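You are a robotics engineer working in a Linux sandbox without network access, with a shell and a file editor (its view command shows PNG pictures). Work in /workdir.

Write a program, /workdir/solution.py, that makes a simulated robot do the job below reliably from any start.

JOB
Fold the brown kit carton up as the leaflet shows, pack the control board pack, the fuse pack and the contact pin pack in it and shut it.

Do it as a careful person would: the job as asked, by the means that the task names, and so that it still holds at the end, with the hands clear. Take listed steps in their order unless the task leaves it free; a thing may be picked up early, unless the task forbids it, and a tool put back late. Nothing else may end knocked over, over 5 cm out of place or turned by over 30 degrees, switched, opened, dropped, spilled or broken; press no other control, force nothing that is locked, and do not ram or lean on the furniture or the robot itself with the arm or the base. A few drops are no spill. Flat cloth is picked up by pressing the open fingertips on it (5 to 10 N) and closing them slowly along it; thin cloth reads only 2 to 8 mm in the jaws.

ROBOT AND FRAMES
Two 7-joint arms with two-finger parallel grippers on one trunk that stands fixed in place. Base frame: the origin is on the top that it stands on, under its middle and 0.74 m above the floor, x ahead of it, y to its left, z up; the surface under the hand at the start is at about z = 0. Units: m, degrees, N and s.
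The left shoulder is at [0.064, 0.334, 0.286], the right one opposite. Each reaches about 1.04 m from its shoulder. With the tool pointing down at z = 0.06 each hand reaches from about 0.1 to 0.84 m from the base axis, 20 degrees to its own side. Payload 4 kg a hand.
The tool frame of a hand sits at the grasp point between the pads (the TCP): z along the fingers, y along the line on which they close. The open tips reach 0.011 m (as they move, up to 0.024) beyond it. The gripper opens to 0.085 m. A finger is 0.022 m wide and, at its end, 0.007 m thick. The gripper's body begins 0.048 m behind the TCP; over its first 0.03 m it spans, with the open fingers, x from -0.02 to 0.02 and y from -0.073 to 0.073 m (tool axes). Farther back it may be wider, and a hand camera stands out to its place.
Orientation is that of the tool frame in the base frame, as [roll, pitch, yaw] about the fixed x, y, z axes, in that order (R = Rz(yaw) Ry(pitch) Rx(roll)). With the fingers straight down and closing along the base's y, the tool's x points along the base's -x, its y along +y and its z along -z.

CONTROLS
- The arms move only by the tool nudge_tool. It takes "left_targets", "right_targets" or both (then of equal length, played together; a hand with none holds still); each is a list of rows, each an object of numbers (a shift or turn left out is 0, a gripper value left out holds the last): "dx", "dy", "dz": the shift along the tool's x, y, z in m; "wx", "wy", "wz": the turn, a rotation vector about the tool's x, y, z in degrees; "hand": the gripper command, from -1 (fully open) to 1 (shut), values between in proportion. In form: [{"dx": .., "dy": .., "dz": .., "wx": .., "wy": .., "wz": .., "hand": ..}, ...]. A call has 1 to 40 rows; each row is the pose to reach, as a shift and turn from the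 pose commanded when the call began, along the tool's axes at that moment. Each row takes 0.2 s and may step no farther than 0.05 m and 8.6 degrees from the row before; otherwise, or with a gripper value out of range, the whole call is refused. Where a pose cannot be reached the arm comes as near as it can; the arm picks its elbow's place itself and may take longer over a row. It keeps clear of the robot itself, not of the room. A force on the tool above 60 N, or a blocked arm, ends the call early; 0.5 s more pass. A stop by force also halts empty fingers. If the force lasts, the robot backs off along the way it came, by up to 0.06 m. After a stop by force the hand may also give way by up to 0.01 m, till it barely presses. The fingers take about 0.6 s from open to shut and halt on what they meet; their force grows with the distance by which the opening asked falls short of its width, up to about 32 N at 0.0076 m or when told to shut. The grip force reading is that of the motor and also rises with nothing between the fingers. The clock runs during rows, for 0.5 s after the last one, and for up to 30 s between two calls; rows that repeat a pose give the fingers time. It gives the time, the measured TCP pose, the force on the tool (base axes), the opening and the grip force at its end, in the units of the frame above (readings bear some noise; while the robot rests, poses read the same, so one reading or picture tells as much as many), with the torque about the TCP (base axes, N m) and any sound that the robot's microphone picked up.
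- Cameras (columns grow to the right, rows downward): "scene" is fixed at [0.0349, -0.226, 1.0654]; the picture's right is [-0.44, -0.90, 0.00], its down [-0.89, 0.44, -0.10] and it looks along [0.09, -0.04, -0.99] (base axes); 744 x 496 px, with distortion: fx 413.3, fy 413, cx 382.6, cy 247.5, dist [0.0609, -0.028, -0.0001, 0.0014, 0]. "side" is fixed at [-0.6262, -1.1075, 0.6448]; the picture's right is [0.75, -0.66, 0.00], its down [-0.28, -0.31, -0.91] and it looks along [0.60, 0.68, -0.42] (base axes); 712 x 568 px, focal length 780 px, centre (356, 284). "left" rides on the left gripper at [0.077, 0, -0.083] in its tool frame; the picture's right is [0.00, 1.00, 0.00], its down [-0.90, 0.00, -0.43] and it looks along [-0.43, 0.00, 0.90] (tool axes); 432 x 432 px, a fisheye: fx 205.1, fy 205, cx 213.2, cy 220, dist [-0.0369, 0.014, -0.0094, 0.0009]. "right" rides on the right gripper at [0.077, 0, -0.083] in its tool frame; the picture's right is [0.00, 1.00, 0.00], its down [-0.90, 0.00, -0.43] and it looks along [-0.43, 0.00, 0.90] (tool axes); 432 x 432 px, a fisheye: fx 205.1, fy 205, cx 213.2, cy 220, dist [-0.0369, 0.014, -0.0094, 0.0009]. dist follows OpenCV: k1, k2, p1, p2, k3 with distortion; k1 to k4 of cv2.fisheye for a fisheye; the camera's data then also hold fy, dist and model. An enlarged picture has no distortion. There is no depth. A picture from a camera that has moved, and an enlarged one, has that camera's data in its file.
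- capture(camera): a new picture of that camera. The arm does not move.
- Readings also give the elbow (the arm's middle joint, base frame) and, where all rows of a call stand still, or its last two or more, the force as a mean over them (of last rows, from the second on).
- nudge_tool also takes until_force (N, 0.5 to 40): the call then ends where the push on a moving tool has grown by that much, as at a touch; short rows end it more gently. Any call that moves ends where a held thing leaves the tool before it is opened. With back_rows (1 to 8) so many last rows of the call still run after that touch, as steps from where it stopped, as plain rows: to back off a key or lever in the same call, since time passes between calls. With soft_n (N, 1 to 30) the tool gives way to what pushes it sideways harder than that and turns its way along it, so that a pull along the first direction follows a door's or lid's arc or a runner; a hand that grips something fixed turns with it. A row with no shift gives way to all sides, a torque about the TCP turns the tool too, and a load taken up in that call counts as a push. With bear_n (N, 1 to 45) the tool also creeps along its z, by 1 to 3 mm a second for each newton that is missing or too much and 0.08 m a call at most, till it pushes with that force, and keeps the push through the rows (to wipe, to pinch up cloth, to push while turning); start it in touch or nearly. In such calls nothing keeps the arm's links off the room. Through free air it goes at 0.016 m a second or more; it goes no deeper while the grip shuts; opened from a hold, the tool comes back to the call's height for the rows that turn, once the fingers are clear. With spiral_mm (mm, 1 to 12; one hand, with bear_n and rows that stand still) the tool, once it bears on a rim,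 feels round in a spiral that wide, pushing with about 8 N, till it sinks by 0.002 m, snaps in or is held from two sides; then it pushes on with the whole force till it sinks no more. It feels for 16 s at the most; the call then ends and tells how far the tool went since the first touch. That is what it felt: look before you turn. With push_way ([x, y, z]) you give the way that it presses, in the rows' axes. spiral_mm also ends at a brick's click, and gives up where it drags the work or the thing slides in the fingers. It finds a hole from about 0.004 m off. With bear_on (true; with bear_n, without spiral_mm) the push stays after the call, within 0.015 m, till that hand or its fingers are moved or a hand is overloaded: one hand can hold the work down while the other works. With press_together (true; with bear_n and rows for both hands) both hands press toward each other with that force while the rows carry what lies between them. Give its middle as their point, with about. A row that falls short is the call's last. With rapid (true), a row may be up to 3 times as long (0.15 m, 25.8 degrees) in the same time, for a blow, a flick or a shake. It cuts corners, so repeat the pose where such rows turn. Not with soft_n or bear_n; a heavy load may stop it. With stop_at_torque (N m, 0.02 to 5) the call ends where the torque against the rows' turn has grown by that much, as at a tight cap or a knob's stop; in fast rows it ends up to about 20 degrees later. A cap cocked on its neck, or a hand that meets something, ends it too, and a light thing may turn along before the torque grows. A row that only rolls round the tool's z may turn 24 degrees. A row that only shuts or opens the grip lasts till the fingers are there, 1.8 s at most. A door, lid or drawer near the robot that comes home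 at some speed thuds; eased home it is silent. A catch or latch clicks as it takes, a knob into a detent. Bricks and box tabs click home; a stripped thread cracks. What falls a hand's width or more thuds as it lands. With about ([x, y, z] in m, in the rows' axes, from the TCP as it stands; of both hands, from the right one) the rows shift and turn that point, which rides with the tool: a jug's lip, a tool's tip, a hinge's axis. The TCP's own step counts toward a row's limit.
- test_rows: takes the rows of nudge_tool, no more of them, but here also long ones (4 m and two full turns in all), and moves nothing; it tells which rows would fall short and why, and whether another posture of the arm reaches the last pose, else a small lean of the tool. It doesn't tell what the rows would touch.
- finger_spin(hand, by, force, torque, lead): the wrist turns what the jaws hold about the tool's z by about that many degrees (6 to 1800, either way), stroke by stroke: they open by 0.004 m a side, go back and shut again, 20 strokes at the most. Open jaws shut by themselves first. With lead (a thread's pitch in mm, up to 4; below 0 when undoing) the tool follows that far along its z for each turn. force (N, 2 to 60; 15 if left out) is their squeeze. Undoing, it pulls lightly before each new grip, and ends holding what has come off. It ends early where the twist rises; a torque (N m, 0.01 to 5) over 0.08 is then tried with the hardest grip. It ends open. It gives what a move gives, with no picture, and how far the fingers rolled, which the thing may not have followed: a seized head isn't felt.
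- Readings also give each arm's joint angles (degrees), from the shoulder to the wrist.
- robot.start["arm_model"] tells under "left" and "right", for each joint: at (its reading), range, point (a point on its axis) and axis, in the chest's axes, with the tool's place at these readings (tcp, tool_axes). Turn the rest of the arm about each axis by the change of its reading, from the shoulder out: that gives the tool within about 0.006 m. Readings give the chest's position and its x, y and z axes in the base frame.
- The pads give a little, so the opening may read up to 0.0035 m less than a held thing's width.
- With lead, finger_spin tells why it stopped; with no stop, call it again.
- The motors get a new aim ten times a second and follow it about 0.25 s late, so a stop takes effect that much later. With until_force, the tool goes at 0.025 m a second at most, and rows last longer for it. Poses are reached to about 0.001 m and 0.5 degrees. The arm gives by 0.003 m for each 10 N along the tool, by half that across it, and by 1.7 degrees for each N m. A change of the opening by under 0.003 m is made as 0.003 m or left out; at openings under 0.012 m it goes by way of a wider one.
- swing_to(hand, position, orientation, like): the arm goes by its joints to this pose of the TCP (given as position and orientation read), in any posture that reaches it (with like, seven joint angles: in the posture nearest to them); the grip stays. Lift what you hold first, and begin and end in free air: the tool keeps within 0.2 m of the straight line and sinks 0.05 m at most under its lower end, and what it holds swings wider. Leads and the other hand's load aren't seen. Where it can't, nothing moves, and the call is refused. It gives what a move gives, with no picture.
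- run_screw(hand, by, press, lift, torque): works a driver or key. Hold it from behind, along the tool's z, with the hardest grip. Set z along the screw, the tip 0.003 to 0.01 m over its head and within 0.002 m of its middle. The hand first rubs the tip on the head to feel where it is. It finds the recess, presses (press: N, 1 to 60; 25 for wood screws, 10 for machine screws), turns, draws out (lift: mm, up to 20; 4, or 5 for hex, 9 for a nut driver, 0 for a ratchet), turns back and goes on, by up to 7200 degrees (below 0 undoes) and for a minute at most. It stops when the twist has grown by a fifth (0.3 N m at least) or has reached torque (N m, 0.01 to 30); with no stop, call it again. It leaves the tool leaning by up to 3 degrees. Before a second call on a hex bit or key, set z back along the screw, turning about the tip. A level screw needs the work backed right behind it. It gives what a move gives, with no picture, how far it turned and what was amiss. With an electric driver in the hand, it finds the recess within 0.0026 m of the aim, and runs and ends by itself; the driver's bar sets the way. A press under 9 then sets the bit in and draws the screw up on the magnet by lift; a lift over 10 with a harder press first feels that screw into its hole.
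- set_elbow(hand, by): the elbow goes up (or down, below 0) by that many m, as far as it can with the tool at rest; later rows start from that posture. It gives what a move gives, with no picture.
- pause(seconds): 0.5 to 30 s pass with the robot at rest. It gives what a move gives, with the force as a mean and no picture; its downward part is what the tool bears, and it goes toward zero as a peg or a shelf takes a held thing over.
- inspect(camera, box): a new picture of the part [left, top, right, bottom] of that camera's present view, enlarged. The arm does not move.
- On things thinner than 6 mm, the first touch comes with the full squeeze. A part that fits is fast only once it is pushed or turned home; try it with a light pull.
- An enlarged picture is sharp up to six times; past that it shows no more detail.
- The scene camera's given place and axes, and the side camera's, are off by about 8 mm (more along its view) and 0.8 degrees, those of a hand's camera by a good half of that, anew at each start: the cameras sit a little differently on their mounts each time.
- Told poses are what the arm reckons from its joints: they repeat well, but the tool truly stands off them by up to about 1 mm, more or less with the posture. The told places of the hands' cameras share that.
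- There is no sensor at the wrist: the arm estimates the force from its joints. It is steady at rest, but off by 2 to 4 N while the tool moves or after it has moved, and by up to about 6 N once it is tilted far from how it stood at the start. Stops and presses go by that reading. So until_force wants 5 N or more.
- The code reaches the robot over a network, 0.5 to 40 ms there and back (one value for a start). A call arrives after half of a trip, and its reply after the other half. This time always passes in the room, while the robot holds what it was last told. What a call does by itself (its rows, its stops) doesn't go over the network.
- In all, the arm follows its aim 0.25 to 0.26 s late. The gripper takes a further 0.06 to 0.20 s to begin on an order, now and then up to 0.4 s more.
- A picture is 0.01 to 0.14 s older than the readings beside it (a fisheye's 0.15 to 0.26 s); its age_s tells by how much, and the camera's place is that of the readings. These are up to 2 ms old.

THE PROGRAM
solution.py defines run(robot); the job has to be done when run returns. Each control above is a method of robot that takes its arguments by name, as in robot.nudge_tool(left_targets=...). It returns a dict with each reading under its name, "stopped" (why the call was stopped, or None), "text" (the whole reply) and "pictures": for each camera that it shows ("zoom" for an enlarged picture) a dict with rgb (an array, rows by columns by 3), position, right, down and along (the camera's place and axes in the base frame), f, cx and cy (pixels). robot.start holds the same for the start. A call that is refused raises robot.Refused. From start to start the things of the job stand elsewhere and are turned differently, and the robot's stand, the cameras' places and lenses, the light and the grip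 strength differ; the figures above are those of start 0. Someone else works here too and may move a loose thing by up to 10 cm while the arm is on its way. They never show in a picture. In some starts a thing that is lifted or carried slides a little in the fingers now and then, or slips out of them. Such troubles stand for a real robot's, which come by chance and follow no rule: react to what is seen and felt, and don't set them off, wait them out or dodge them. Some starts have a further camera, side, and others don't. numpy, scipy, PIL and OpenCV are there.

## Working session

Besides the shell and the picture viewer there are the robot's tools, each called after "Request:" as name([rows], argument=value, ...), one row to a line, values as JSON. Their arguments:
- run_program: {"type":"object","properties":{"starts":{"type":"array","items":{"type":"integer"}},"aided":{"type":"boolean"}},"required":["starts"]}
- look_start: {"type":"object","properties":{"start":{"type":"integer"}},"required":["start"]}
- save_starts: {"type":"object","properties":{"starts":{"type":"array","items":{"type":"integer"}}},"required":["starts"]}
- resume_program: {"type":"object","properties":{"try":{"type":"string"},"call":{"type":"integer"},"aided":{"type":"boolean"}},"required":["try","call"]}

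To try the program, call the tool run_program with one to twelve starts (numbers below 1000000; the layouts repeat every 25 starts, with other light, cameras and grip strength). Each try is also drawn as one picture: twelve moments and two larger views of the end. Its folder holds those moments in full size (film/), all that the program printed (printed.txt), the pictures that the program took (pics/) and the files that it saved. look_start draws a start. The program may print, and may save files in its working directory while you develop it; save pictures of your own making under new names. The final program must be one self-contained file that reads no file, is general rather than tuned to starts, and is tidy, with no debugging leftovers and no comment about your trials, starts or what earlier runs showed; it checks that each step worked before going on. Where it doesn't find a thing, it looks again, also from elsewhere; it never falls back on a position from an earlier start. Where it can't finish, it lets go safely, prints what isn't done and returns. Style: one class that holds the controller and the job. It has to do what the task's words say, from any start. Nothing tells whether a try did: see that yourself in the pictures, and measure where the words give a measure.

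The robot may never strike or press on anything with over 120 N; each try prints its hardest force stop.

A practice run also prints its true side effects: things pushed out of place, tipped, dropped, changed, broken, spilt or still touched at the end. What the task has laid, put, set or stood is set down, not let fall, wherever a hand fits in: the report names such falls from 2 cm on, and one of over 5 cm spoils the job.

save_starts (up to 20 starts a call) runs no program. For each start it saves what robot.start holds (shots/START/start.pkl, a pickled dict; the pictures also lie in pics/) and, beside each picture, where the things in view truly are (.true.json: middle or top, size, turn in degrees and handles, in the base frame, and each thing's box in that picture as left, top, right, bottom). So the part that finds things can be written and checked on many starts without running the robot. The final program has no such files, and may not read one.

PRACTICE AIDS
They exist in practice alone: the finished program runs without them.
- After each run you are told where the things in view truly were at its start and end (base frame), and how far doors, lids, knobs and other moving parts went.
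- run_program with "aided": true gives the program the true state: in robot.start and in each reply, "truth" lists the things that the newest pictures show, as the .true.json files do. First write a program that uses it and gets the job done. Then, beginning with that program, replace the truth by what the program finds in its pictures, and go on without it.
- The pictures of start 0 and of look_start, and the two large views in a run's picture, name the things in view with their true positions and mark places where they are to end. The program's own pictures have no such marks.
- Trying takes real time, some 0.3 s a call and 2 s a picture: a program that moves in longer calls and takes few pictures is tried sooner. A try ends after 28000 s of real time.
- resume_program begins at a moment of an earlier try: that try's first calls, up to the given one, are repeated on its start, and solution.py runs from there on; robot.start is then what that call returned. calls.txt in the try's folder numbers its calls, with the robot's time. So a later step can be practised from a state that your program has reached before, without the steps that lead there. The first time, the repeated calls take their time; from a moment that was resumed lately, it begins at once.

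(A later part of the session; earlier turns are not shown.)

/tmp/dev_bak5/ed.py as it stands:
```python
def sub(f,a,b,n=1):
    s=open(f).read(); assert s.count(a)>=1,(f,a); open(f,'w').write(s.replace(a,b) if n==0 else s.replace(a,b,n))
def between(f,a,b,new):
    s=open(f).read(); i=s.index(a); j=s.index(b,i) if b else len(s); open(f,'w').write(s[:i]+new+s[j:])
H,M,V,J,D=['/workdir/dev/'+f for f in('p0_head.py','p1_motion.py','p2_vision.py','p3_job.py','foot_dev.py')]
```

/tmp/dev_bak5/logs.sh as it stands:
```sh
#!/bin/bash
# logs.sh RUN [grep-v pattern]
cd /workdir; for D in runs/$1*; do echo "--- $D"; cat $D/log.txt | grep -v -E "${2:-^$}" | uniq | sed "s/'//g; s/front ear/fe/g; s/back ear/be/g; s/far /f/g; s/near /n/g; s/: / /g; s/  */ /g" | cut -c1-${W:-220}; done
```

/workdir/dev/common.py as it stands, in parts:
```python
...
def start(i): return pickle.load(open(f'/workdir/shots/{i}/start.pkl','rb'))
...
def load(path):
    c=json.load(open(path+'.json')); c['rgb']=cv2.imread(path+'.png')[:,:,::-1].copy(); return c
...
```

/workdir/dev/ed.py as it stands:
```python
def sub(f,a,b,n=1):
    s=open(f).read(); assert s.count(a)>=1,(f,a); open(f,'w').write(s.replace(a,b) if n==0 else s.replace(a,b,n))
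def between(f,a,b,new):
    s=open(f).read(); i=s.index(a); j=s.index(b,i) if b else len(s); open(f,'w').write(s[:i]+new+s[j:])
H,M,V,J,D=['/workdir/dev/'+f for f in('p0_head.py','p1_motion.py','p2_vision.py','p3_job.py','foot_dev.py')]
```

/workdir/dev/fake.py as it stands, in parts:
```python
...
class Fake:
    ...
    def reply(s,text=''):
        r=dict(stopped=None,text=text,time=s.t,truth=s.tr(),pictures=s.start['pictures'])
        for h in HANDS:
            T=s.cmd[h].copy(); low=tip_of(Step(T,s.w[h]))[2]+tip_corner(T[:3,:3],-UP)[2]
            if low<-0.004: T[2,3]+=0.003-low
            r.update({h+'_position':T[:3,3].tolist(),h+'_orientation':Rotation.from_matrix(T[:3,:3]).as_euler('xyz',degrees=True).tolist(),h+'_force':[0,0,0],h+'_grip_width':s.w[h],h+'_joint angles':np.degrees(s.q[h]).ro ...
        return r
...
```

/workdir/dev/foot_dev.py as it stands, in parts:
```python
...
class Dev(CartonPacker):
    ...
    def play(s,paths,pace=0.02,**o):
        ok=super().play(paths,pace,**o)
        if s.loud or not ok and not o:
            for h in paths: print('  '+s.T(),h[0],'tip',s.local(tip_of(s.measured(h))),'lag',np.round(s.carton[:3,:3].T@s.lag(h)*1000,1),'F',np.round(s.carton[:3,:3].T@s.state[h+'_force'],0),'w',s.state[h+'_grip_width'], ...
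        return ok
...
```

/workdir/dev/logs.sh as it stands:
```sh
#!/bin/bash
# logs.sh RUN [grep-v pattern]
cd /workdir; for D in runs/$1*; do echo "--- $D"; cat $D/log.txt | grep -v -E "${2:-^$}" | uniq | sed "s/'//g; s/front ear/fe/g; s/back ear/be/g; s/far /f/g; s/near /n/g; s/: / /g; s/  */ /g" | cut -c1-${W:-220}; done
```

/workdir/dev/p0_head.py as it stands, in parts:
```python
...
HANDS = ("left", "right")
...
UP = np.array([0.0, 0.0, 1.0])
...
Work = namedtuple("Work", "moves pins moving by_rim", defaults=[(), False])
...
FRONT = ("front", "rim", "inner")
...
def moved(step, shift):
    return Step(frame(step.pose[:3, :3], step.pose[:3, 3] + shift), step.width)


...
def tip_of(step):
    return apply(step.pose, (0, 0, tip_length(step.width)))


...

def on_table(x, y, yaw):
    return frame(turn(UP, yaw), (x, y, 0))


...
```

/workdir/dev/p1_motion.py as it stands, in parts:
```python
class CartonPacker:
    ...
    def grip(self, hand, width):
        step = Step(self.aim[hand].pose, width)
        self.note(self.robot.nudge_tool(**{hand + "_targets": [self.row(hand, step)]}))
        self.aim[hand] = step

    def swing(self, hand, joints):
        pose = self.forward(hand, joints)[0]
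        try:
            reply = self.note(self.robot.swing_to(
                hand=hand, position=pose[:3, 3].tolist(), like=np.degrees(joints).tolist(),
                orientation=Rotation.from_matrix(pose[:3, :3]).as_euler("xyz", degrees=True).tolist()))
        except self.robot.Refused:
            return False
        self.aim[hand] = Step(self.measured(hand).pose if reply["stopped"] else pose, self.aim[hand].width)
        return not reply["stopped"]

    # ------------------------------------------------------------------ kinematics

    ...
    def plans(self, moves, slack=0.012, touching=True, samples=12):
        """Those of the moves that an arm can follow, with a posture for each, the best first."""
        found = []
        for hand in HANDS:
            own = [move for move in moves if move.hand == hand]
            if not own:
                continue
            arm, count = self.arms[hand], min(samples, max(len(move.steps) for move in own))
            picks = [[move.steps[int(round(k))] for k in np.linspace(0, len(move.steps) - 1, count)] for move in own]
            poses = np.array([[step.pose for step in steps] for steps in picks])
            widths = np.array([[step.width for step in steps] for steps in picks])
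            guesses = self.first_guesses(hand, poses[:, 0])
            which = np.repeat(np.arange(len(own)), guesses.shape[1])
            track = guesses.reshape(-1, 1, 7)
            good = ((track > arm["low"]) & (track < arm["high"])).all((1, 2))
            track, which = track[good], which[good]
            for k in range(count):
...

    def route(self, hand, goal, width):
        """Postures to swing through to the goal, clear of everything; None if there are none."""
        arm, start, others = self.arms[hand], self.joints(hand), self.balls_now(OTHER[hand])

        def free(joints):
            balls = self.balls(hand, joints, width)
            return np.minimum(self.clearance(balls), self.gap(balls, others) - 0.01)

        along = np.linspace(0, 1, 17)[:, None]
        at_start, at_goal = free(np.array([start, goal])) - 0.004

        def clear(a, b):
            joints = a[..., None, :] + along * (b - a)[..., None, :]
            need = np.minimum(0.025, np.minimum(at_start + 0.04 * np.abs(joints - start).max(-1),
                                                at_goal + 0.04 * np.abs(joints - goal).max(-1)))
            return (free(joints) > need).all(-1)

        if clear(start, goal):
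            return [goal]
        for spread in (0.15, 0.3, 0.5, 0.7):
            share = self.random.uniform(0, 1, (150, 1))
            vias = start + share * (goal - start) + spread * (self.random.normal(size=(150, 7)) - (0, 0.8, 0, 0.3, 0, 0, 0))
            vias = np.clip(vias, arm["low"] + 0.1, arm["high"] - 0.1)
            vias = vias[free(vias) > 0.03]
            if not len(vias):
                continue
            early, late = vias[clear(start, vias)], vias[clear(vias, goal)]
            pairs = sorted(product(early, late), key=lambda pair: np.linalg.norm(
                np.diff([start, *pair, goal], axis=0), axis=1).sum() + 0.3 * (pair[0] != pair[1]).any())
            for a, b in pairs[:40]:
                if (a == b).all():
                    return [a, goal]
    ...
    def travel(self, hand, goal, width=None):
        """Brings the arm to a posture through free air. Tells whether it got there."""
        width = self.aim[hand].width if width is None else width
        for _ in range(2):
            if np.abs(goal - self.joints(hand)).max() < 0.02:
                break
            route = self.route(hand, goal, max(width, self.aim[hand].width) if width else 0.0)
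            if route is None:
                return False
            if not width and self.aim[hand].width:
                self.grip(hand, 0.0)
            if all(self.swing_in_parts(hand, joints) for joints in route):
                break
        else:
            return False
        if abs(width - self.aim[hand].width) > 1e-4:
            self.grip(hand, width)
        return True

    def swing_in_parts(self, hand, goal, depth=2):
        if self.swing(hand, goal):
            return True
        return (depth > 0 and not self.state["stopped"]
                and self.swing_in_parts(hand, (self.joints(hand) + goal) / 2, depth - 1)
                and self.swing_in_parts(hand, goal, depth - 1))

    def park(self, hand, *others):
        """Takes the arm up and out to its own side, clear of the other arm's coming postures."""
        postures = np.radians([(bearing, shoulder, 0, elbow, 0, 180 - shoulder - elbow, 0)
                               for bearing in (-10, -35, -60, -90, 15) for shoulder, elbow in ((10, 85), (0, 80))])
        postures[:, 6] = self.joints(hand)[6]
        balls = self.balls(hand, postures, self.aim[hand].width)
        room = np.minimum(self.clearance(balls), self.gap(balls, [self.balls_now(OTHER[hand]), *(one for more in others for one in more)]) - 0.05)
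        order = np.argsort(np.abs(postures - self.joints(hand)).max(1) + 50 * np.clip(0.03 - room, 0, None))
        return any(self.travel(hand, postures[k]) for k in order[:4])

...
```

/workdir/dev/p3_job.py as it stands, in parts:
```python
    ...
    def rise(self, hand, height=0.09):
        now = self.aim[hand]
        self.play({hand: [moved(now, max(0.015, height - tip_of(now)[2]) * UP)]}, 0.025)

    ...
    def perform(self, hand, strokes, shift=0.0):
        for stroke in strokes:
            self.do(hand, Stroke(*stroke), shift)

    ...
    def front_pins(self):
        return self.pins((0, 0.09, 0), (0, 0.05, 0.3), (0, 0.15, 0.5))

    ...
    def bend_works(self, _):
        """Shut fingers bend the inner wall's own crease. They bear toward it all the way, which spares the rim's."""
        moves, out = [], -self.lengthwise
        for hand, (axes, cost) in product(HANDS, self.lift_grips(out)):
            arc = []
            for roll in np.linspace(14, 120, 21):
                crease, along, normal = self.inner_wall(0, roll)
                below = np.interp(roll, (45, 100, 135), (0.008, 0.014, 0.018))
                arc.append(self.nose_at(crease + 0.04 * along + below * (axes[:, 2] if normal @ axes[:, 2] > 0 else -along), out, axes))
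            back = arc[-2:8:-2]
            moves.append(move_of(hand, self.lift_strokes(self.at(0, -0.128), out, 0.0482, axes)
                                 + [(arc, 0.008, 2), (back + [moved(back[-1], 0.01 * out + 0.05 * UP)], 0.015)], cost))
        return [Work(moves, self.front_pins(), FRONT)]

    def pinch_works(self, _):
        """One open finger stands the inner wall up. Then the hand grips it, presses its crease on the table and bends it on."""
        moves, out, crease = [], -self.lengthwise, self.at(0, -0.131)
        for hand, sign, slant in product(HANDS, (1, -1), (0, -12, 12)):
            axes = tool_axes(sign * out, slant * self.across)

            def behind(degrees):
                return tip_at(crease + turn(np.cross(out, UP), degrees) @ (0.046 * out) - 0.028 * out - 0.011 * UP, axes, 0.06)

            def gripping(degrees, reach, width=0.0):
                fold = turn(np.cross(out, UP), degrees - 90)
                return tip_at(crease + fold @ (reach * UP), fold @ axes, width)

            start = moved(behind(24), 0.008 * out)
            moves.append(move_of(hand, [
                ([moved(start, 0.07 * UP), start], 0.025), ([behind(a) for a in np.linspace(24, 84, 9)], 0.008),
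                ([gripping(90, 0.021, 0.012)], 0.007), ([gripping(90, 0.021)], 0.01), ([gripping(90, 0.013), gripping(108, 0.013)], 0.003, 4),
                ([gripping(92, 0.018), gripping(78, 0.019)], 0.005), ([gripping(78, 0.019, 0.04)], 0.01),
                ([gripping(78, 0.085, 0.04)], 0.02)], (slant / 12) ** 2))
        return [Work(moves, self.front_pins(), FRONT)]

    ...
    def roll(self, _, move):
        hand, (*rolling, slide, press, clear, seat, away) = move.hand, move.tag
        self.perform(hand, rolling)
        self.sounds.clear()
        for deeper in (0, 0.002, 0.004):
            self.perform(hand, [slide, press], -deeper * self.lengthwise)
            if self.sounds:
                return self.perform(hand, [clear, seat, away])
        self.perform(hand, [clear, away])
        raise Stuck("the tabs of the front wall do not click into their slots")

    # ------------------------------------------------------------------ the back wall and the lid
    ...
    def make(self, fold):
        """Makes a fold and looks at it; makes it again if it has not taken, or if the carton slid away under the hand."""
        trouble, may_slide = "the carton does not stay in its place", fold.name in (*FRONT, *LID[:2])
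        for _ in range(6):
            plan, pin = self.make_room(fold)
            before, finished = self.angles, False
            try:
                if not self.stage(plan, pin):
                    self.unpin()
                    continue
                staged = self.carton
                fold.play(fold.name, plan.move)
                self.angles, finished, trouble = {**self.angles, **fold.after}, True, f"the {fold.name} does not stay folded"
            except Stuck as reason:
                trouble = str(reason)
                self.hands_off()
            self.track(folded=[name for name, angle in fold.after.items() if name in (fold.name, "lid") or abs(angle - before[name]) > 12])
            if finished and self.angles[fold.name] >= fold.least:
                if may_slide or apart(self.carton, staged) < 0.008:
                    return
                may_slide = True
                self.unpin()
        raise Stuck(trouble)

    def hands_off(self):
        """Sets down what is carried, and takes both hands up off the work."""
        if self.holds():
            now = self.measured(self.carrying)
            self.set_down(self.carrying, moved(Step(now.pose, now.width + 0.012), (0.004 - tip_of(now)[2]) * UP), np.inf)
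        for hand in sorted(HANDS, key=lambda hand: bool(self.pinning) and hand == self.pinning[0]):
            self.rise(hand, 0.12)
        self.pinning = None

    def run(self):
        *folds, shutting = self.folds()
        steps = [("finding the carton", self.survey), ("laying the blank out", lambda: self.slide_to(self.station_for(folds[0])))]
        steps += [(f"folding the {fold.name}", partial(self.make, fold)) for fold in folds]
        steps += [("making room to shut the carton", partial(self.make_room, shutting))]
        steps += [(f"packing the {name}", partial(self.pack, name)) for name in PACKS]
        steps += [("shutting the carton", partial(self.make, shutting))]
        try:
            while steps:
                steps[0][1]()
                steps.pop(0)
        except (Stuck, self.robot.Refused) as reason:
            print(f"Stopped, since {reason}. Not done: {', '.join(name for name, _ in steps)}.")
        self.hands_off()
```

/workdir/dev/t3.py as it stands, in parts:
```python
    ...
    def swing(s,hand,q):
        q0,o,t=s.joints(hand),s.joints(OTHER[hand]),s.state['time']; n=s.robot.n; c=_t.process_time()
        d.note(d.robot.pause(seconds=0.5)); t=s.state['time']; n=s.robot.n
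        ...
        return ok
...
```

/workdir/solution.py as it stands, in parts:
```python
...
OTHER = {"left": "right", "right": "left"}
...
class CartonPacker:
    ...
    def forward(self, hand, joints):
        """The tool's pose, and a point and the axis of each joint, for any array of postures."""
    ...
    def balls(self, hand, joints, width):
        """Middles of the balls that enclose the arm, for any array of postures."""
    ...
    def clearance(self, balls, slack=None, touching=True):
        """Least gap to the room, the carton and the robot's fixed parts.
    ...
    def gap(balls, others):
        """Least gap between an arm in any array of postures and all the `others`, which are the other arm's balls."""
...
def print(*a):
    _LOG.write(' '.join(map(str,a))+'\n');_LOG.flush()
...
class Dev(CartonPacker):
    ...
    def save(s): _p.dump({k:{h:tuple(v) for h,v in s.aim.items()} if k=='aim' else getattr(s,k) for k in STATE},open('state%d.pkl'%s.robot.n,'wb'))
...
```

Request:
run_program(starts=[3,5,9,12])

```text
start 3: the program ran to its end; ended at 391 s after 297 calls; force stops 0; side effects: none; picture: runs/067_start3/film.png
truly, at the start (base frame, m): brown kit carton middle [0.081, 0.158, 0.002], turned -11.0 degrees; control board pack middle [0.25, 0.544, 0.01], turned 97.0 degrees; brown kit carton inside top [0.082, 0.159, 0.003], turned -11.0 degrees; fuse pack middle [0.115, 0.582, 0.009], turned 85.0 degrees; contact pin pack middle [0.217, -0.206, 0.009], turned 161.0 degrees; brown kit carton right front ear middle [0.175, 0.035, 0.002], turned to -0.0 degrees (shut 90.0, open 0.0); brown kit carton right side middle [0.195, 0.135, 0.002], turned to 0.0 degrees (shut 90.0, open 0.0); brown kit carton right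 back ear middle [0.214, 0.233, 0.002], turned to 0.0 degrees (shut 90.0, open 0.0); brown kit carton right lid wing middle [0.223, 0.333, 0.002], turned to 0.0 degrees (shut 90.0, open 0.0); brown kit carton lid flap middle [0.137, 0.439, 0.002], turned to 0.0 degrees (shut 90.0, open 0.0); brown kit carton front wall middle [0.062, 0.059, 0.002], turned to -0.0 degrees (shut 90.0, open 0.0); brown kit carton wall top middle [0.056, 0.032, 0.002], turned to -0.0 degrees (shut 90.0, open 0.0); brown kit carton inner wall middle [0.051, 0.005, 0.002], turned to 0.0 degrees (shut 90.0, open 0.0); brown kit carton lid middle [0.119, 0.35, 0.002], turned to 0.0 degrees (shut 90.0, open 0.0); brown kit carton back wall middle [0.101, 0.256, 0.002], turned to -0.0 degrees (shut 90.0, open 0.0)
truly, at the end (base frame, m): brown kit carton middle [0.081, 0.158, 0.002], turned -11.0 degrees; control board pack middle [0.25, 0.544, 0.01], turned 97.0 degrees; brown kit carton inside top [0.082, 0.159, 0.003], turned -11.0 degrees; fuse pack middle [0.115, 0.582, 0.009], turned 85.0 degrees; contact pin pack middle [0.217, -0.206, 0.009], turned 161.0 degrees; brown kit carton right back ear middle [0.214, 0.233, 0.002], turned to 0.0 degrees (shut 90.0, open 0.0); brown kit carton right side middle [0.195, 0.135, 0.002], turned to 0.0 degrees (shut 90.0, open 0.0); brown kit carton right lid wing middle [0.223, 0.333, 0.002], turned to 0.0 degrees (shut 90.0, open 0.0); brown kit carton back wall middle [0.101, 0.256, 0.002], turned to -0.0 degrees (shut 90.0, open 0.0); brown kit carton lid middle [0.119, 0.35, 0.002], turned to 0.0 degrees (shut 90.0, open 0.0); brown kit carton right front ear middle [0.175, 0.035, 0.002], turned to -0.0 degrees (shut 90.0, open 0.0); brown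 kit carton front wall middle [0.062, 0.059, 0.002], turned to -0.0 degrees (shut 90.0, open 0.0); brown kit carton lid flap middle [0.137, 0.439, 0.002], turned to 0.0 degrees (shut 90.0, open 0.0); brown kit carton wall top middle [0.056, 0.032, 0.002], turned to -0.0 degrees (shut 90.0, open 0.0); brown kit carton left back ear middle [-0.013, 0.278, 0.002], turned to 0.0 degrees (shut 90.0, open 0.0); brown kit carton left lid wing middle [0.017, 0.373, 0.002], turned to 0.0 degrees (shut 90.0, open 0.0)
truly, parts that move: brown kit carton right front ear turns from 90 (shut) to 0 (open) degrees: -0 at the start, -0 to -0 on the way, -0 at the end; brown kit carton right side turns from 90 (shut) to 0 (open) degrees: 0 at the start, 0 to 0 on the way, 0 at the end; brown kit carton right back ear turns from 90 (shut) to 0 (open) degrees: 0 at the start, 0 to 0 on the way, 0 at the end; brown kit carton right lid wing turns from 90 (shut) to 0 (open) degrees: 0 at the start, 0 to 0 on the way, 0 at the end; brown kit carton lid flap turns from 90 (shut) to 0 (open) degrees: 0 at the start, 0 to 0 on the way, 0 at the end; brown kit carton front wall turns from 90 (shut) to 0 (open) degrees: -0 at the start, -0 to -0 on the way, -0 at the end; brown kit carton wall top turns from 90 (shut) to 0 (open) degrees: -0 at the start, -0 to -0 on the way, -0 at the end; brown kit carton inner wall turns from 90 (shut) to 0 (open) degrees: 0 at the start, 0 to 0 on the way, 0 at the end

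start 5: the program ran to its end; ended at 437 s after 287 calls; force stops 1, the hardest at 76 N; side effects: none; picture: runs/067_start5/film.png
truly, at the start (base frame, m): brown kit carton middle [0.224, -0.134, 0.002], turned -3.0 degrees; control board pack middle [0.197, 0.263, 0.01], turned 39.0 degrees; brown kit carton inside top [0.224, -0.132, 0.003], turned -3.0 degrees; fuse pack middle [0.318, 0.268, 0.009], turned -61.0 degrees; contact pin pack middle [0.278, -0.442, 0.009], turned 5.0 degrees; brown kit carton right lid wing middle [0.34, 0.059, 0.002], turned to 0.0 degrees (shut 90.0, open 0.0); brown kit carton right back ear middle [0.344, -0.04, 0.002], turned to 0.0 degrees (shut 90.0, open 0.0); brown kit carton right front ear middle [0.333, -0.243, 0.002], turned to -0.0 degrees (shut 90.0, open 0.0); brown kit carton right side middle [0.339, -0.14, 0.002], turned to 0.0 degrees (shut 90.0, open 0.0); brown kit carton lid middle [0.234, 0.062, 0.002], turned to 0.0 degrees (shut 90.0, open 0.0); brown kit carton back wall middle [0.229, -0.034, 0.002], turned to -0.0 degrees (shut 90.0, open 0.0); brown kit carton lid flap middle [0.239, 0.153, 0.002], turned to 0.0 degrees (shut 90.0, open 0.0); brown kit carton inner wall middle [0.215, -0.289, 0.002], turned to 0.0 degrees (shut 90.0, open 0.0); brown kit carton wall top middle [0.217, -0.262, 0.002], turned to -0.0 degrees (shut 90.0, open 0.0); brown kit carton front wall middle [0.218, -0.235, 0.002], turned to -0.0 degrees (shut 90.0, open 0.0); brown kit carton left lid wing middle [0.129, 0.071, 0.002], turned to 0.0 degrees (shut 90.0, open 0.0)
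truly, at the end (base frame, m): brown kit carton middle [0.224, -0.134, 0.002], turned -3.0 degrees; control board pack middle [0.197, 0.263, 0.01], turned 39.0 degrees; brown kit carton inside top [0.224, -0.132, 0.003], turned -3.0 degrees; fuse pack middle [0.318, 0.268, 0.009], turned -61.0 degrees; contact pin pack middle [0.278, -0.442, 0.009], turned 5.0 degrees; brown kit carton lid flap middle [0.239, 0.153, 0.002], turned to 0.0 degrees (shut 90.0, open 0.0); brown kit carton front wall middle [0.218, -0.235, 0.002], turned to -0.0 degrees (shut 90.0, open 0.0); brown kit carton wall top middle [0.217, -0.262, 0.002], turned to -0.0 degrees (shut 90.0, open 0.0); brown kit carton right front ear middle [0.333, -0.243, 0.002], turned to -0.0 degrees (shut 90.0, open 0.0); brown kit carton right side middle [0.339, -0.14, 0.002], turned to 0.0 degrees (shut 90.0, open 0.0); brown kit carton inner wall middle [0.215, -0.289, 0.002], turned to 0.0 degrees (shut 90.0, open 0.0); brown kit carton lid middle [0.234, 0.062, 0.002], turned to 0.0 degrees (shut 90.0, open 0.0); brown kit carton right lid wing middle [0.34, 0.059, 0.002], turned to 0.0 degrees (shut 90.0, open 0.0); brown kit carton left front ear middle [0.103, -0.23, 0.002], turned to -0.0 degrees (shut 90.0, open 0.0); brown kit carton back wall middle [0.229, -0.034, 0.002], turned to -0.0 degrees (shut 90.0, open 0.0); brown kit carton left lid wing middle [0.129, 0.071, 0.002], turned to 0.0 degrees (shut 90.0, open 0.0)
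truly, parts that move: brown kit carton right lid wing turns from 90 (shut) to 0 (open) degrees: 0 at the start, 0 to 0 on the way, 0 at the end; brown kit carton right back ear turns from 90 (shut) to 0 (open) degrees: 0 at the start, 0 to 0 on the way, 0 at the end; brown kit carton right front ear turns from 90 (shut) to 0 (open) degrees: -0 at the start, -0 to -0 on the way, -0 at the end; brown kit carton right side turns from 90 (shut) to 0 (open) degrees: 0 at the start, 0 to 0 on the way, 0 at the end; brown kit carton lid turns from 90 (shut) to 0 (open) degrees: 0 at the start, 0 to 0 on the way, 0 at the end; brown kit carton back wall turns from 90 (shut) to 0 (open) degrees: -0 at the start, -0 to -0 on the way, -0 at the end; brown kit carton lid flap turns from 90 (shut) to 0 (open) degrees: 0 at the start, 0 to 0 on the way, 0 at the end; brown kit carton inner wall turns from 90 (shut) to 0 (open) degrees: 0 at the start, 0 to 0 on the way, 0 at the end

start 9: the program ran to its end; ended at 388 s after 231 calls; force stops 1, the hardest at 60 N; side effects: none; picture: runs/067_start9/film.png
truly, at the start (base frame, m): brown kit carton middle [0.247, -0.14, 0.002], turned 1.0 degrees; control board pack middle [0.272, 0.276, 0.01], turned 76.0 degrees; brown kit carton inside top [0.247, -0.138, 0.003], turned 1.0 degrees; fuse pack middle [0.078, 0.138, 0.009], turned -92.0 degrees; contact pin pack middle [0.254, -0.38, 0.009], turned -10.0 degrees; brown kit carton right front ear middle [0.365, -0.24, 0.002], turned to -0.0 degrees (shut 90.0, open 0.0); brown kit carton inner wall middle [0.251, -0.295, 0.002], turned to 0.0 degrees (shut 90.0, open 0.0); brown kit carton wall top middle [0.25, -0.268, 0.002], turned to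 -0.0 degrees (shut 90.0, open 0.0); brown kit carton front wall middle [0.25, -0.241, 0.002], turned to -0.0 degrees (shut 90.0, open 0.0); brown kit carton right back ear middle [0.36, -0.037, 0.002], turned to 0.0 degrees (shut 90.0, open 0.0); brown kit carton right lid wing middle [0.348, 0.062, 0.002], turned to 0.0 degrees (shut 90.0, open 0.0); brown kit carton right side middle [0.363, -0.137, 0.002], turned to 0.0 degrees (shut 90.0, open 0.0); brown kit carton left front ear middle [0.134, -0.245, 0.002], turned to -0.0 degrees (shut 90.0, open 0.0); brown kit carton lid middle [0.242, 0.056, 0.002], turned to 0.0 degrees (shut 90.0, open 0.0)
truly, at the end (base frame, m): brown kit carton middle [0.247, -0.14, 0.002], turned 1.0 degrees; control board pack middle [0.272, 0.276, 0.01], turned 76.0 degrees; brown kit carton inside top [0.247, -0.138, 0.003], turned 1.0 degrees; fuse pack middle [0.078, 0.138, 0.009], turned -92.0 degrees; contact pin pack middle [0.254, -0.38, 0.009], turned -10.0 degrees; brown kit carton lid flap middle [0.24, 0.147, 0.002], turned to 0.0 degrees (shut 90.0, open 0.0); brown kit carton front wall middle [0.25, -0.241, 0.002], turned to -0.0 degrees (shut 90.0, open 0.0); brown kit carton wall top middle [0.25, -0.268, 0.002], turned to -0.0 degrees (shut 90.0, open 0.0); brown kit carton inner wall middle [0.251, -0.295, 0.002], turned to 0.0 degrees (shut 90.0, open 0.0); brown kit carton left side middle [0.132, -0.143, 0.002], turned to 0.0 degrees (shut 90.0, open 0.0); brown kit carton left front ear middle [0.134, -0.245, 0.002], turned to -0.0 degrees (shut 90.0, open 0.0); brown kit carton right side middle [0.363, -0.137, 0.002], turned to 0.0 degrees (shut 90.0, open 0.0); brown kit carton right front ear middle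 [0.365, -0.24, 0.002], turned to -0.0 degrees (shut 90.0, open 0.0); brown kit carton back wall middle [0.245, -0.039, 0.002], turned to -0.0 degrees (shut 90.0, open 0.0); brown kit carton lid middle [0.242, 0.056, 0.002], turned to 0.0 degrees (shut 90.0, open 0.0); brown kit carton left lid wing middle [0.137, 0.057, 0.002], turned to 0.0 degrees (shut 90.0, open 0.0)
truly, parts that move: brown kit carton right front ear turns from 90 (shut) to 0 (open) degrees: -0 at the start, -0 to -0 on the way, -0 at the end; brown kit carton inner wall turns from 90 (shut) to 0 (open) degrees: 0 at the start, 0 to 0 on the way, 0 at the end; brown kit carton wall top turns from 90 (shut) to 0 (open) degrees: -0 at the start, -0 to -0 on the way, -0 at the end; brown kit carton front wall turns from 90 (shut) to 0 (open) degrees: -0 at the start, -0 to -0 on the way, -0 at the end; brown kit carton right back ear turns from 90 (shut) to 0 (open) degrees: 0 at the start, 0 to 0 on the way, 0 at the end; brown kit carton right lid wing turns from 90 (shut) to 0 (open) degrees: 0 at the start, 0 to 0 on the way, 0 at the end; brown kit carton right side turns from 90 (shut) to 0 (open) degrees: 0 at the start, 0 to 0 on the way, 0 at the end; brown kit carton left front ear turns from 90 (shut) to 0 (open) degrees: -0 at the start, -0 to -0 on the way, -0 at the end

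start 12: the program ran to its end; ended at 283 s after 187 calls; force stops 0; side effects: none; picture: runs/067_start12/film.png
truly, at the start (base frame, m): brown kit carton middle [0.135, 0.155, 0.002], turned 9.0 degrees; control board pack middle [-0.009, 0.59, 0.01], turned -82.0 degrees; brown kit carton inside top [0.134, 0.157, 0.003], turned 9.0 degrees; fuse pack middle [0.202, 0.519, 0.009], turned -4.0 degrees; contact pin pack middle [0.232, -0.235, 0.009], turned -180.0 degrees; brown kit carton right front ear middle [0.265, 0.073, 0.002], turned to -0.0 degrees (shut 90.0, open 0.0); brown kit carton right side middle [0.249, 0.174, 0.002], turned to 0.0 degrees (shut 90.0, open 0.0); brown kit carton wall top middle [0.156, 0.028, 0.002], turned to -0.0 degrees (shut 90.0, open 0.0); brown kit carton front wall middle [0.151, 0.055, 0.002], turned to -0.0 degrees (shut 90.0, open 0.0); brown kit carton inner wall middle [0.16, 0.002, 0.002], turned to 0.0 degrees (shut 90.0, open 0.0); brown kit carton right back ear middle [0.232, 0.273, 0.002], turned to 0.0 degrees (shut 90.0, open 0.0)
truly, at the end (base frame, m): brown kit carton middle [0.135, 0.155, 0.002], turned 9.0 degrees; control board pack middle [-0.009, 0.59, 0.01], turned -82.0 degrees; brown kit carton inside top [0.134, 0.157, 0.003], turned 9.0 degrees; fuse pack middle [0.202, 0.519, 0.009], turned -4.0 degrees; contact pin pack middle [0.232, -0.235, 0.009], turned -180.0 degrees; brown kit carton right side middle [0.249, 0.174, 0.002], turned to 0.0 degrees (shut 90.0, open 0.0); brown kit carton right front ear middle [0.265, 0.073, 0.002], turned to -0.0 degrees (shut 90.0, open 0.0); brown kit carton right back ear middle [0.232, 0.273, 0.002], turned to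 0.0 degrees (shut 90.0, open 0.0); brown kit carton front wall middle [0.151, 0.055, 0.002], turned to -0.0 degrees (shut 90.0, open 0.0); brown kit carton wall top middle [0.156, 0.028, 0.002], turned to -0.0 degrees (shut 90.0, open 0.0); brown kit carton back wall middle [0.118, 0.254, 0.002], turned to -0.0 degrees (shut 90.0, open 0.0); brown kit carton inner wall middle [0.16, 0.002, 0.002], turned to 0.0 degrees (shut 90.0, open 0.0); brown kit carton right lid wing middle [0.206, 0.369, 0.002], turned to 0.0 degrees (shut 90.0, open 0.0); brown kit carton left side middle [0.02, 0.136, 0.002], turned to 0.0 degrees (shut 90.0, open 0.0); brown kit carton lid middle [0.102, 0.348, 0.002], turned to 0.0 degrees (shut 90.0, open 0.0); brown kit carton left front ear middle [0.037, 0.035, 0.002], turned to -0.0 degrees (shut 90.0, open 0.0)
truly, parts that move: brown kit carton right front ear turns from 90 (shut) to 0 (open) degrees: -0 at the start, -0 to -0 on the way, -0 at the end; brown kit carton right side turns from 90 (shut) to 0 (open) degrees: 0 at the start, 0 to 0 on the way, 0 at the end; brown kit carton wall top turns from 90 (shut) to 0 (open) degrees: -0 at the start, -0 to -0 on the way, -0 at the end; brown kit carton front wall turns from 90 (shut) to 0 (open) degrees: -0 at the start, -0 to -0 on the way, -0 at the end; brown kit carton inner wall turns from 90 (shut) to 0 (open) degrees: 0 at the start, 0 to 0 on the way, 0 at the end; brown kit carton right back ear turns from 90 (shut) to 0 (open) degrees: 0 at the start, 0 to 0 on the way, 0 at the end; brown kit carton right lid wing turns from 90 (shut) to 0 (open) degrees: 0 at the start, 0 to 0 on the way, 0 at the end; brown kit carton left front ear turns from 90 (shut) to 0 (open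) degrees: -0 at the start, -0 to -0 on the way, -0 at the end
```

```bash
cd /workdir/dev; tail -n 3 ../runs/067_start3/log.txt; grep -h -v REFUSED ../runs/067*/log.txt | cut -c1-200; cat > sw.py <<'E'
import sys,os,pickle,glob; sys.path.insert(0,'/workdir/dev'); os.chdir('/tmp')
from common import *
G={}; exec(open('/workdir/solution.py').read(),G); globals().update({k:v for k,v in G.items() if k not in('print','project','run')})
class R: pass
rows=[]
for D in sorted(glob.glob('/workdir/runs/'+sys.argv[1]+'*')):
    r=R(); r.start=start(int(D.split('start')[1])%25); k=CartonPacker(r)
    for e in pickle.load(open(D+'/swings.pkl','rb')):
        h=e['hand']; Q=np.linspace(e['q0'],e['q1'],33); b=k.balls(h,Q,e['w']); ob=k.balls(OTHER[h],e['o'],e['wo']); g=k.gap(b,ob); P=k.forward(h,Q)[0][:,:3,3]
        d=np.degrees(e['q1']-e['q0']); k.fixed=k.card=cKDTree([[9,9,9]]); 
        t=np.clip((P-P[0])@(P[-1]-P[0])/((P[-1]-P[0])**2).sum(),0,1); dev=np.linalg.norm(P-P[0]-t[:,None]*(P[-1]-P[0]),axis=1).max()
        rows.append((e['ref'],e['ok'],g.min(),g[0],g[-1],k.clearance(b).min(),np.abs(d).max(),np.abs(d[:4]).max(),abs(d[6]),e['dt'],np.degrees(np.abs(e['got']-e['q1']).max()),dev,min(P[0,2],P[-1,2])-P[:,2].min()))
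A=np.array(rows,float); np.set_printoptions(precision=3,suppress=True,linewidth=200)
print(len(A),'refused',A[:,0].sum())
for lo,hi in zip([-1,.02,.04,.06,.08,.1,.12,.14],[.02,.04,.06,.08,.1,.12,.14,1]):
    m=(A[:,2]>=lo)&(A[:,2]<hi); print(lo,hi,m.sum(),'ref',A[m,0].sum())
print('ref ok gap g0 g1 clear maxd d4 d7 dt miss dev sink')
print(A[(A[:,0]==1)&(A[:,2]>.07)][:25]); print('stopped'); print(A[(A[:,0]==0)&(A[:,1]==0)])
B=A[A[:,1]==1]; np.save('/tmp/sw.npy',A)
import matplotlib
E
python3 sw.py 067 2>&1 | tail -60
```

```text
  REFUSED swing_to right it found no way there; nothing moved
[[-175.0, 175.0], [-126.0, 126.0], [-175.0, 175.0], [2.0, 145.0], [-175.0, 175.0], [-117.0, 117.0], [-175.0, 175.0]]
#231 t391 c30 END
[[-175.0, 175.0], [-126.0, 126.0], [-175.0, 175.0], [2.0, 145.0], [-175.0, 175.0], [-117.0, 117.0], [-175.0, 175.0]]
#157 t283 c23 END
near front ear an arm finds no free way to its work
[[-175.0, 175.0], [-126.0, 126.0], [-175.0, 175.0], [2.0, 145.0], [-175.0, 175.0], [-117.0, 117.0], [-175.0, 175.0]]
#231 t391 c30 END
  #44 swing_to ['stopped (left hand): the force on the tool passed its limit at 76 N (the readings are from after the stop); the commanded pose is now the measured one']
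[[-175.0, 175.0], [-126.0, 126.0], [-175.0, 175.0], [2.0, 145.0], [-175.0, 175.0], [-117.0, 117.0], [-175.0, 175.0]]
#228 t437 c29 END
  #39 swing_to ['stopped (left hand): the arm was blocked (hand on something outside); the commanded pose is now the measured one']
  #44 swing_to ['stopped (left hand): the force on the tool passed its limit at 60 N (the readings are from after the stop); the commanded pose is now the measured one']
near front ear an arm finds no free way to its work
[[-175.0, 175.0], [-126.0, 126.0], [-175.0, 175.0], [2.0, 145.0], [-175.0, 175.0], [-117.0, 117.0], [-175.0, 175.0]]
#193 t388 c29 END
487 refused 193.0
-1 0.02 260 ref 185.0
0.02 0.04 26 ref 0.0
0.04 0.06 74 ref 2.0
0.06 0.08 26 ref 3.0
0.08 0.1 15 ref 1.0
0.1 0.12 86 ref 2.0
0.12 0.14 0 ref 0.0
0.14 1 0 ref 0.0
ref ok gap g0 g1 clear maxd d4 d7 dt miss dev sink
[[  1.      0.      0.1     0.1     0.1     0.041  49.021  49.021   0.289   0.     49.021   0.059   0.   ]
 [  1.      0.      0.1     0.1     0.1     0.06   24.521  24.521   0.489   0.     24.621   0.016   0.   ]
 [  1.      0.      0.082   0.082   0.1     0.04  150.401  51.256 150.401   0.    150.401   0.261   0.   ]
 [  1.      0.      0.076   0.1     0.076  -0.035   8.867   8.495   7.934   0.      8.867   0.006   0.   ]
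 [  1.      0.      0.072   0.1     0.072  -0.053  26.446  26.446   5.976   0.     26.446   0.063   0.   ]
 [  1.      0.      0.072   0.1     0.072  -0.053  14.946  14.946   3.476   0.     14.946   0.016   0.   ]]
stopped
[[ 0.     0.     0.033  0.1    0.1   -0.024 60.662 49.739 34.957  3.3   13.517  0.104  0.   ]
 [ 0.     0.     0.1    0.1    0.1    0.001 84.608 84.608 20.443  3.8   28.908  0.251  0.   ]
 [ 0.     0.     0.1    0.1    0.1   -0.048 30.101 30.101  2.987  1.1   27.001  0.084  0.   ]]
Traceback (most recent call last):
  File "/workdir/dev/sw.py", line 20, in <module>
    import matplotlib
ModuleNotFoundError: No module named 'matplotlib'
```

```bash
cd /workdir/dev; python3 - <<'E'
import numpy as np
np.set_printoptions(precision=3,suppress=True,linewidth=200)
A=np.load('/tmp/sw.npy'); B=A[A[:,1]==1]
X=np.column_stack([np.ones(len(B)),B[:,6]]); 
w=np.ones(len(B))
for _ in range(20):
    c=np.linalg.lstsq(X*w[:,None],B[:,9]*w,rcond=None)[0]; r=B[:,9]-X@c; w=1/np.sqrt(1+(r/.2)**2)
print(c,np.percentile(r,[5,25,50,75,90,95,99]))
print('ref ok gap g0 g1 clear maxd d4 d7 dt miss dev sink res'); o=np.argsort(-r)[:22]; print(np.column_stack([B[o],r[o]])[:,2:])
print('max miss',np.sort(B[:,10])[-5:])
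m=B[:,11]>.2; print(np.column_stack([B,r])[m][:12,2:])
E
```

```text
[0.644 0.05 ] [-0.344 -0.14   0.015  0.098  0.183  0.678  2.128]
ref ok gap g0 g1 clear maxd d4 d7 dt miss dev sink res
[[  0.007   0.007   0.09    0.024  24.081  24.081  14.501  12.7   138.266   0.012   0.     10.849]
 [  0.1     0.1     0.1     0.04  105.404 105.404  62.327  13.7     2.504   0.427   0.131   7.774]
 [  0.057   0.057   0.1    -0.004  40.316  40.316  30.05    8.1   146.558   0.081   0.      5.436]
 [  0.098   0.098   0.1     0.04   55.782  55.691  29.898   5.2     3.805   0.332   0.      1.761]
 [  0.1     0.1     0.1     0.04   67.884  67.884  23.33    5.8     1.005   0.42    0.      1.754]
 [ -0.003   0.003   0.1    -0.04   92.319  51.122  21.629   6.6     1.386   0.061   0.003   1.33 ]
 [ -0.021   0.055   0.1    -0.005  34.6    34.6    23.403   3.6    25.6     0.135   0.      1.222]
 [  0.1     0.1     0.1     0.04   27.272  22.338  12.393   3.     45.757   0.02    0.      0.989]
 [  0.074   0.1     0.074   0.04   10.349  10.349   5.91    2.      2.851   0.006   0.      0.837]
 [  0.076   0.076   0.1     0.04   48.3    25.1     0.      3.9     2.8     0.024   0.      0.836]
 [  0.036   0.062   0.036   0.04    7.036   7.036   1.517   1.8     2.055   0.002   0.      0.803]
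 [  0.1     0.1     0.1     0.004  13.296  10.74    1.523   2.1     1.56    0.011   0.      0.79 ]
 [ -0.011  -0.011   0.1     0.04   50.7    50.7     0.      3.9     6.4     0.066   0.      0.715]
 [  0.035   0.035   0.1     0.04   38.9    38.9     0.      3.3     2.6     0.051   0.      0.707]
 [  0.1     0.1     0.1     0.006  13.223  13.223   2.988   2.      1.723   0.017   0.      0.693]
 [  0.018   0.1     0.018   0.038  25.811  25.811  10.841   2.6     1.805   0.057   0.      0.663]
 [  0.066   0.1     0.066   0.04   27.764  27.764  16.322   2.5     3.745   0.035   0.      0.465]
 [  0.014   0.066   0.1     0.04   55.719  55.719  25.047   3.9     2.608   0.079   0.      0.464]
 [  0.1     0.1     0.1     0.04   20.653  11.295  20.653   2.      5.158   0.002   0.      0.321]
 [ -0.006   0.013  -0.006   0.04    9.547   7.144   9.547   1.4     0.186   0.001   0.      0.278]
 [  0.1     0.1     0.1     0.059  12.31   12.31    0.245   1.5     0.304   0.004   0.      0.239]
 [  0.029   0.043   0.029   0.04   26.494  24.763  26.494   2.2     1.567   0.003   0.      0.228]]
max miss [ 13.4    25.6    45.757 138.266 146.558]
[[  0.1     0.1     0.1     0.04   67.884  67.884  23.33    5.8     1.005   0.42    0.      1.754]
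 [ -0.05    0.1     0.1    -0.003  76.023  56.332  15.869   4.6     0.555   0.247   0.      0.146]
 [  0.082   0.082   0.1     0.04  125.478 118.692 125.478   7.1     1.191   0.343   0.      0.168]
 [  0.098   0.098   0.1     0.04   55.782  55.691  29.898   5.2     3.805   0.332   0.      1.761]
 [  0.1     0.1     0.1     0.04  105.404 105.404  62.327  13.7     2.504   0.427   0.131   7.774]]
```

```bash
cd /workdir/dev; cat > /tmp/e.py <<'E'
import sys; sys.path.insert(0,'/workdir/dev')
from ed import *
# key steps
sub(H,'''def on_table(x, y, yaw):''','''def key_steps(steps, count):
    """So many of the steps, in their order; each takes the tool and the wrist farthest from those picked before."""
    poses = np.array([step.pose for step in steps])
    marks = np.concatenate([poses[:, :3, 3], poses[:, :3, 3] - 0.3 * poses[:, :3, 2]], axis=1)
    gaps, picked = np.linalg.norm(marks[:, None] - marks, axis=-1), [0]
    while len(picked) < count:
        picked.append(gaps[picked].min(0).argmax())
    return [steps[k] for k in sorted(picked)]


def on_table(x, y, yaw):''')
sub(M,'''picks = [[move.steps[int(round(k))] for k in np.linspace(0, len(move.steps) - 1, count)] for move in own]''','''picks = [key_steps(move.steps, count) for move in own]''')
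between(M,'''        def free(joints):''','''        if clear(start, goal):''','''        def free(joints):
            balls = self.balls(hand, joints, width)
            return np.stack([self.clearance(balls), self.gap(balls, others) - 0.01], -1)

        def least(joints, end, at_end):
            way = np.abs(joints - end).max(-1, keepdims=True)
            return np.minimum(at_end + 0.3 * way, np.maximum(at_end, 0) + 0.04 * way)

        def clear(a, b):
            joints = a[..., None, :] + np.linspace(0, 1, 17)[:, None] * (b - a)[..., None, :]
            need = np.minimum(0.025, np.minimum(least(joints, start, at_start), least(joints, goal, at_goal)))
            return (free(joints) > need).all((-2, -1))

        at_start, at_goal = free(np.array([start, goal])) - 0.004
        if at_goal[1] < -0.004:
            return None
''')
sub(M,"vias = vias[free(vias) > 0.03]","vias = vias[free(vias).min(-1) > 0.03]")
between(M,'''    def swing_in_parts(''','''    def park(''','''    def swing_in_parts(self, hand, goal):
        """Short swings keep to the straight way between the postures."""
        start = self.joints(hand)
        parts = int(np.abs((goal - start) * (1, 1, 1, 1, 0.5, 0.7, 0.2)).max() / 0.7) + 1
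        return all(self.swing(hand, joints) for joints in np.linspace(start, goal, parts + 1)[1:])

''')
sub(M,'''        for _ in range(2):
            if np.abs(goal - self.joints(hand)).max() < 0.02:
                break
            route = self.route(hand, goal, max(width, self.aim[hand].width) if width else 0.0)''','''        for attempt in range(3):
            if np.abs(goal - self.joints(hand)).max() < 0.02:
                break
            route = self.route(hand, goal, max(width, self.aim[hand].width) if width else 0.0, direct=not attempt)''')
sub(M,"def route(self, hand, goal, width):","def route(self, hand, goal, width, direct):")
sub(M,"        if clear(start, goal):\n","        if direct and clear(start, goal):\n")
sub(M,'''        return not reply["stopped"]

    # ---''','''        return not reply["stopped"] and np.abs(self.joints(hand) - joints).max() < 0.25

    # ---''')
# roll
between(J,'''        self.perform(hand, rolling)
        self.sounds.clear()''','''        self.perform(hand, [clear, away])''','''        self.sounds.clear()
        self.perform(hand, rolling)
        for deeper in (0, 0.002, 0.004):
            if not self.sounds:
                self.perform(hand, [slide, press], -deeper * self.lengthwise)
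        if self.sounds:
            return self.perform(hand, [clear, seat, away])
''')
# pinch
between(J,'''                ([gripping(90, 0.021, 0.012)], 0.007)''','''        return [Work(moves, self.front_pins(), FRONT)]''','''                ([gripping(90, 0.028, 0.012)], 0.007), ([gripping(90, 0.028)], 0.01), ([gripping(90, 0.021), gripping(117, 0.014)], 0.003),
                ([gripping(117, 0.009)], 0.0004, 1), ([gripping(98, 0.02), gripping(80, 0.022)], 0.005), ([gripping(80, 0.022, 0.04)], 0.01),
                ([gripping(80, 0.09, 0.04)], 0.02)], (slant / 12) ** 2))
''')
sub(J,'''                trouble = str(reason)
                self.hands_off()
''','''                trouble = str(reason)
                if self.aim[plan.move.hand].width < plan.move.steps[0].width:
                    self.grip(plan.move.hand, 0.025)
                self.hands_off()
''')
between(J,'''        for hand in sorted(HANDS, key=''','''    def run(self):''','''        rise = max(0.015, 0.1 - min(tip_of(self.aim[hand])[2] for hand in HANDS))
        if not self.play({hand: [moved(self.aim[hand], rise * UP)] for hand in HANDS}):
            for hand in HANDS:
                self.rise(hand)
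        self.pinning = None

''')
E
python3 /tmp/e.py; grep -n "def stations" -A 62 p3_job.py | head -5; W=200 ./logs.sh 066_start29 REFUSED | tail -32
```

```text
466:    def stations(self):
467-        """The poses to which the carton can be slid without touching a thing that has to stay, and how unhandy each is."""
468-        side, shape = np.sign(self.lengthwise[1]), self.carton_points(np.eye(4))[::2]
469-        things = np.concatenate([self.leaflet[self.leaflet[:, 2] < 0.05], self.clutter, [(9, 9, 9)]])
470-        things, mounts = cKDTree(things[:, :2]), self.mounts[self.mounts[:, 2] < 0.03]
 w r [ -0.5 -131. 22.6] lag [-0.5 -0. 0.2] F [-1. 2. -0.] 3 [0, 22, 68]
 w r [ -0.2 -125.8 20.2] lag [-0.2 1.1 6.5] F [-2. 6. 16.] 3 [0, 11, 97]
 w r [ -0.4 -135. 21. ] lag [-0.3 -0. 1.1] F [-2. 3. 4.] 3 [0, 14, 64]
 w r [ -0.5 -135.3 19.4] lag [-0.5 -0.4 -0.7] F [-2. 0. 0.] 40 [0, 14, 55]
 w r [ -0.4 -149. 84.2] lag [-0.4 -0.3 -0.5] F [-1. -1. -2.] 40 [0, 14, 55]
#264 t499 c48 track [0.188 0.084] 8 err [-0.4 0. ] 0.5 {inner (64, 55)} 
#264 t499 c49 == front r 0.0 -0.4 u c1.0
#280 t533 c49 track [0.189 0.083] 8 err [-0.8 0.4] 0.3 {front (51, 51)} 
#280 t533 c49 == rim r 0.0 -0.1 v c0.3
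 #289 nudge_tool [heard click, click]
#294 t557 c50 track [0.189 0.087] 8 err [-0.8 0.2] 0.4 {front (89, 90), rim (85, 82), inner (95, 97)} 
#295 t557 c51 == flap l -0.0 0.1 u c1.0 pin 0.00,0.05 0.3 0.0 v c0.3
#322 t622 c54 moved17 [0.187 0.104] 8 err [-0.8 -1. ] 0.2 {flap (42, 38)} 
#323 t625 c55 == flap l -0.0 0.1 u c0.6 pin 0.00,0.05 0.3 0.0 v c0.3
#327 t627 c55 moved9 [0.188 0.095] 8 err [ 0.1 -1.8] 0.3 
#339 t647 c56 track [0.188 0.098] 8 err [-0.4 -0.7] 0.4 {flap (53, 51)} 
#339 t647 c56 == nwing l -0.1 -0.0 v c0.3 pin 0.05,0.21 -0.5 -0.0 u c0.6
#364 t693 c58 track [0.188 0.097] 8 err [0.4 1.1] -0.2 {nwing (87, 88)} 
#364 t693 c58 == fwing l 0.1 -0.0 v c0.5 pin -0.05,0.18 0.4 0.4 v c2.2
#423 t785 c60 TROUBLE the edge of a panel does not come up
 #424 nudge_tool [the right wrist leant on something, up to 32 N, stopped in row 2 (left hand) the arm was blocked (hand on the other arm); the commanded pose is now the measured one]
 #424 t786 c60 l tip [ -2.7 193. 47.8] lag [0. 0. 0.] F [-2. 2. -2.] w 0.0 SHORT
#427 t788 c60 track [0.189 0.101] 8 err [ 0.2 -1.4] 0.4 {fwing (1, 0)} 
#427 t788 c60 == fwing l 0.1 -0.0 v c0.2 pin -0.05,0.18 0.4 0.4 v c2.0
#448 t823 c61 track [0.189 0.101] 8 err [ 0.2 -1. ] -0.1 {fwing (89, 87)} 
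#448 t823 c62 == back r 0.0 -0.3 u c1.2 pin -0.05,-0.01 0.2 -0.2 v c0.8
#472 t864 c63 moved6 [0.189 0.105] 10 err [1.2 1.3] -0.0 {back (34, 35)} 
#472 t864 c65 station lid [0.24 0.155] 0 
#486 t892 c66 moved10 [0.226 0.148] 0 err [0.3 1.7] 0.3 
#495 t899 c67 moved5 [0.233 0.153] 2 err [0.2 0.9] 0.1 
Stopped, since there is no place where both hands reach the carton. Not done making room to shut the carton, packing the control board pack, packing the fuse pack, packing the contact pin pack, shutti
#497 t916 c82 END
```

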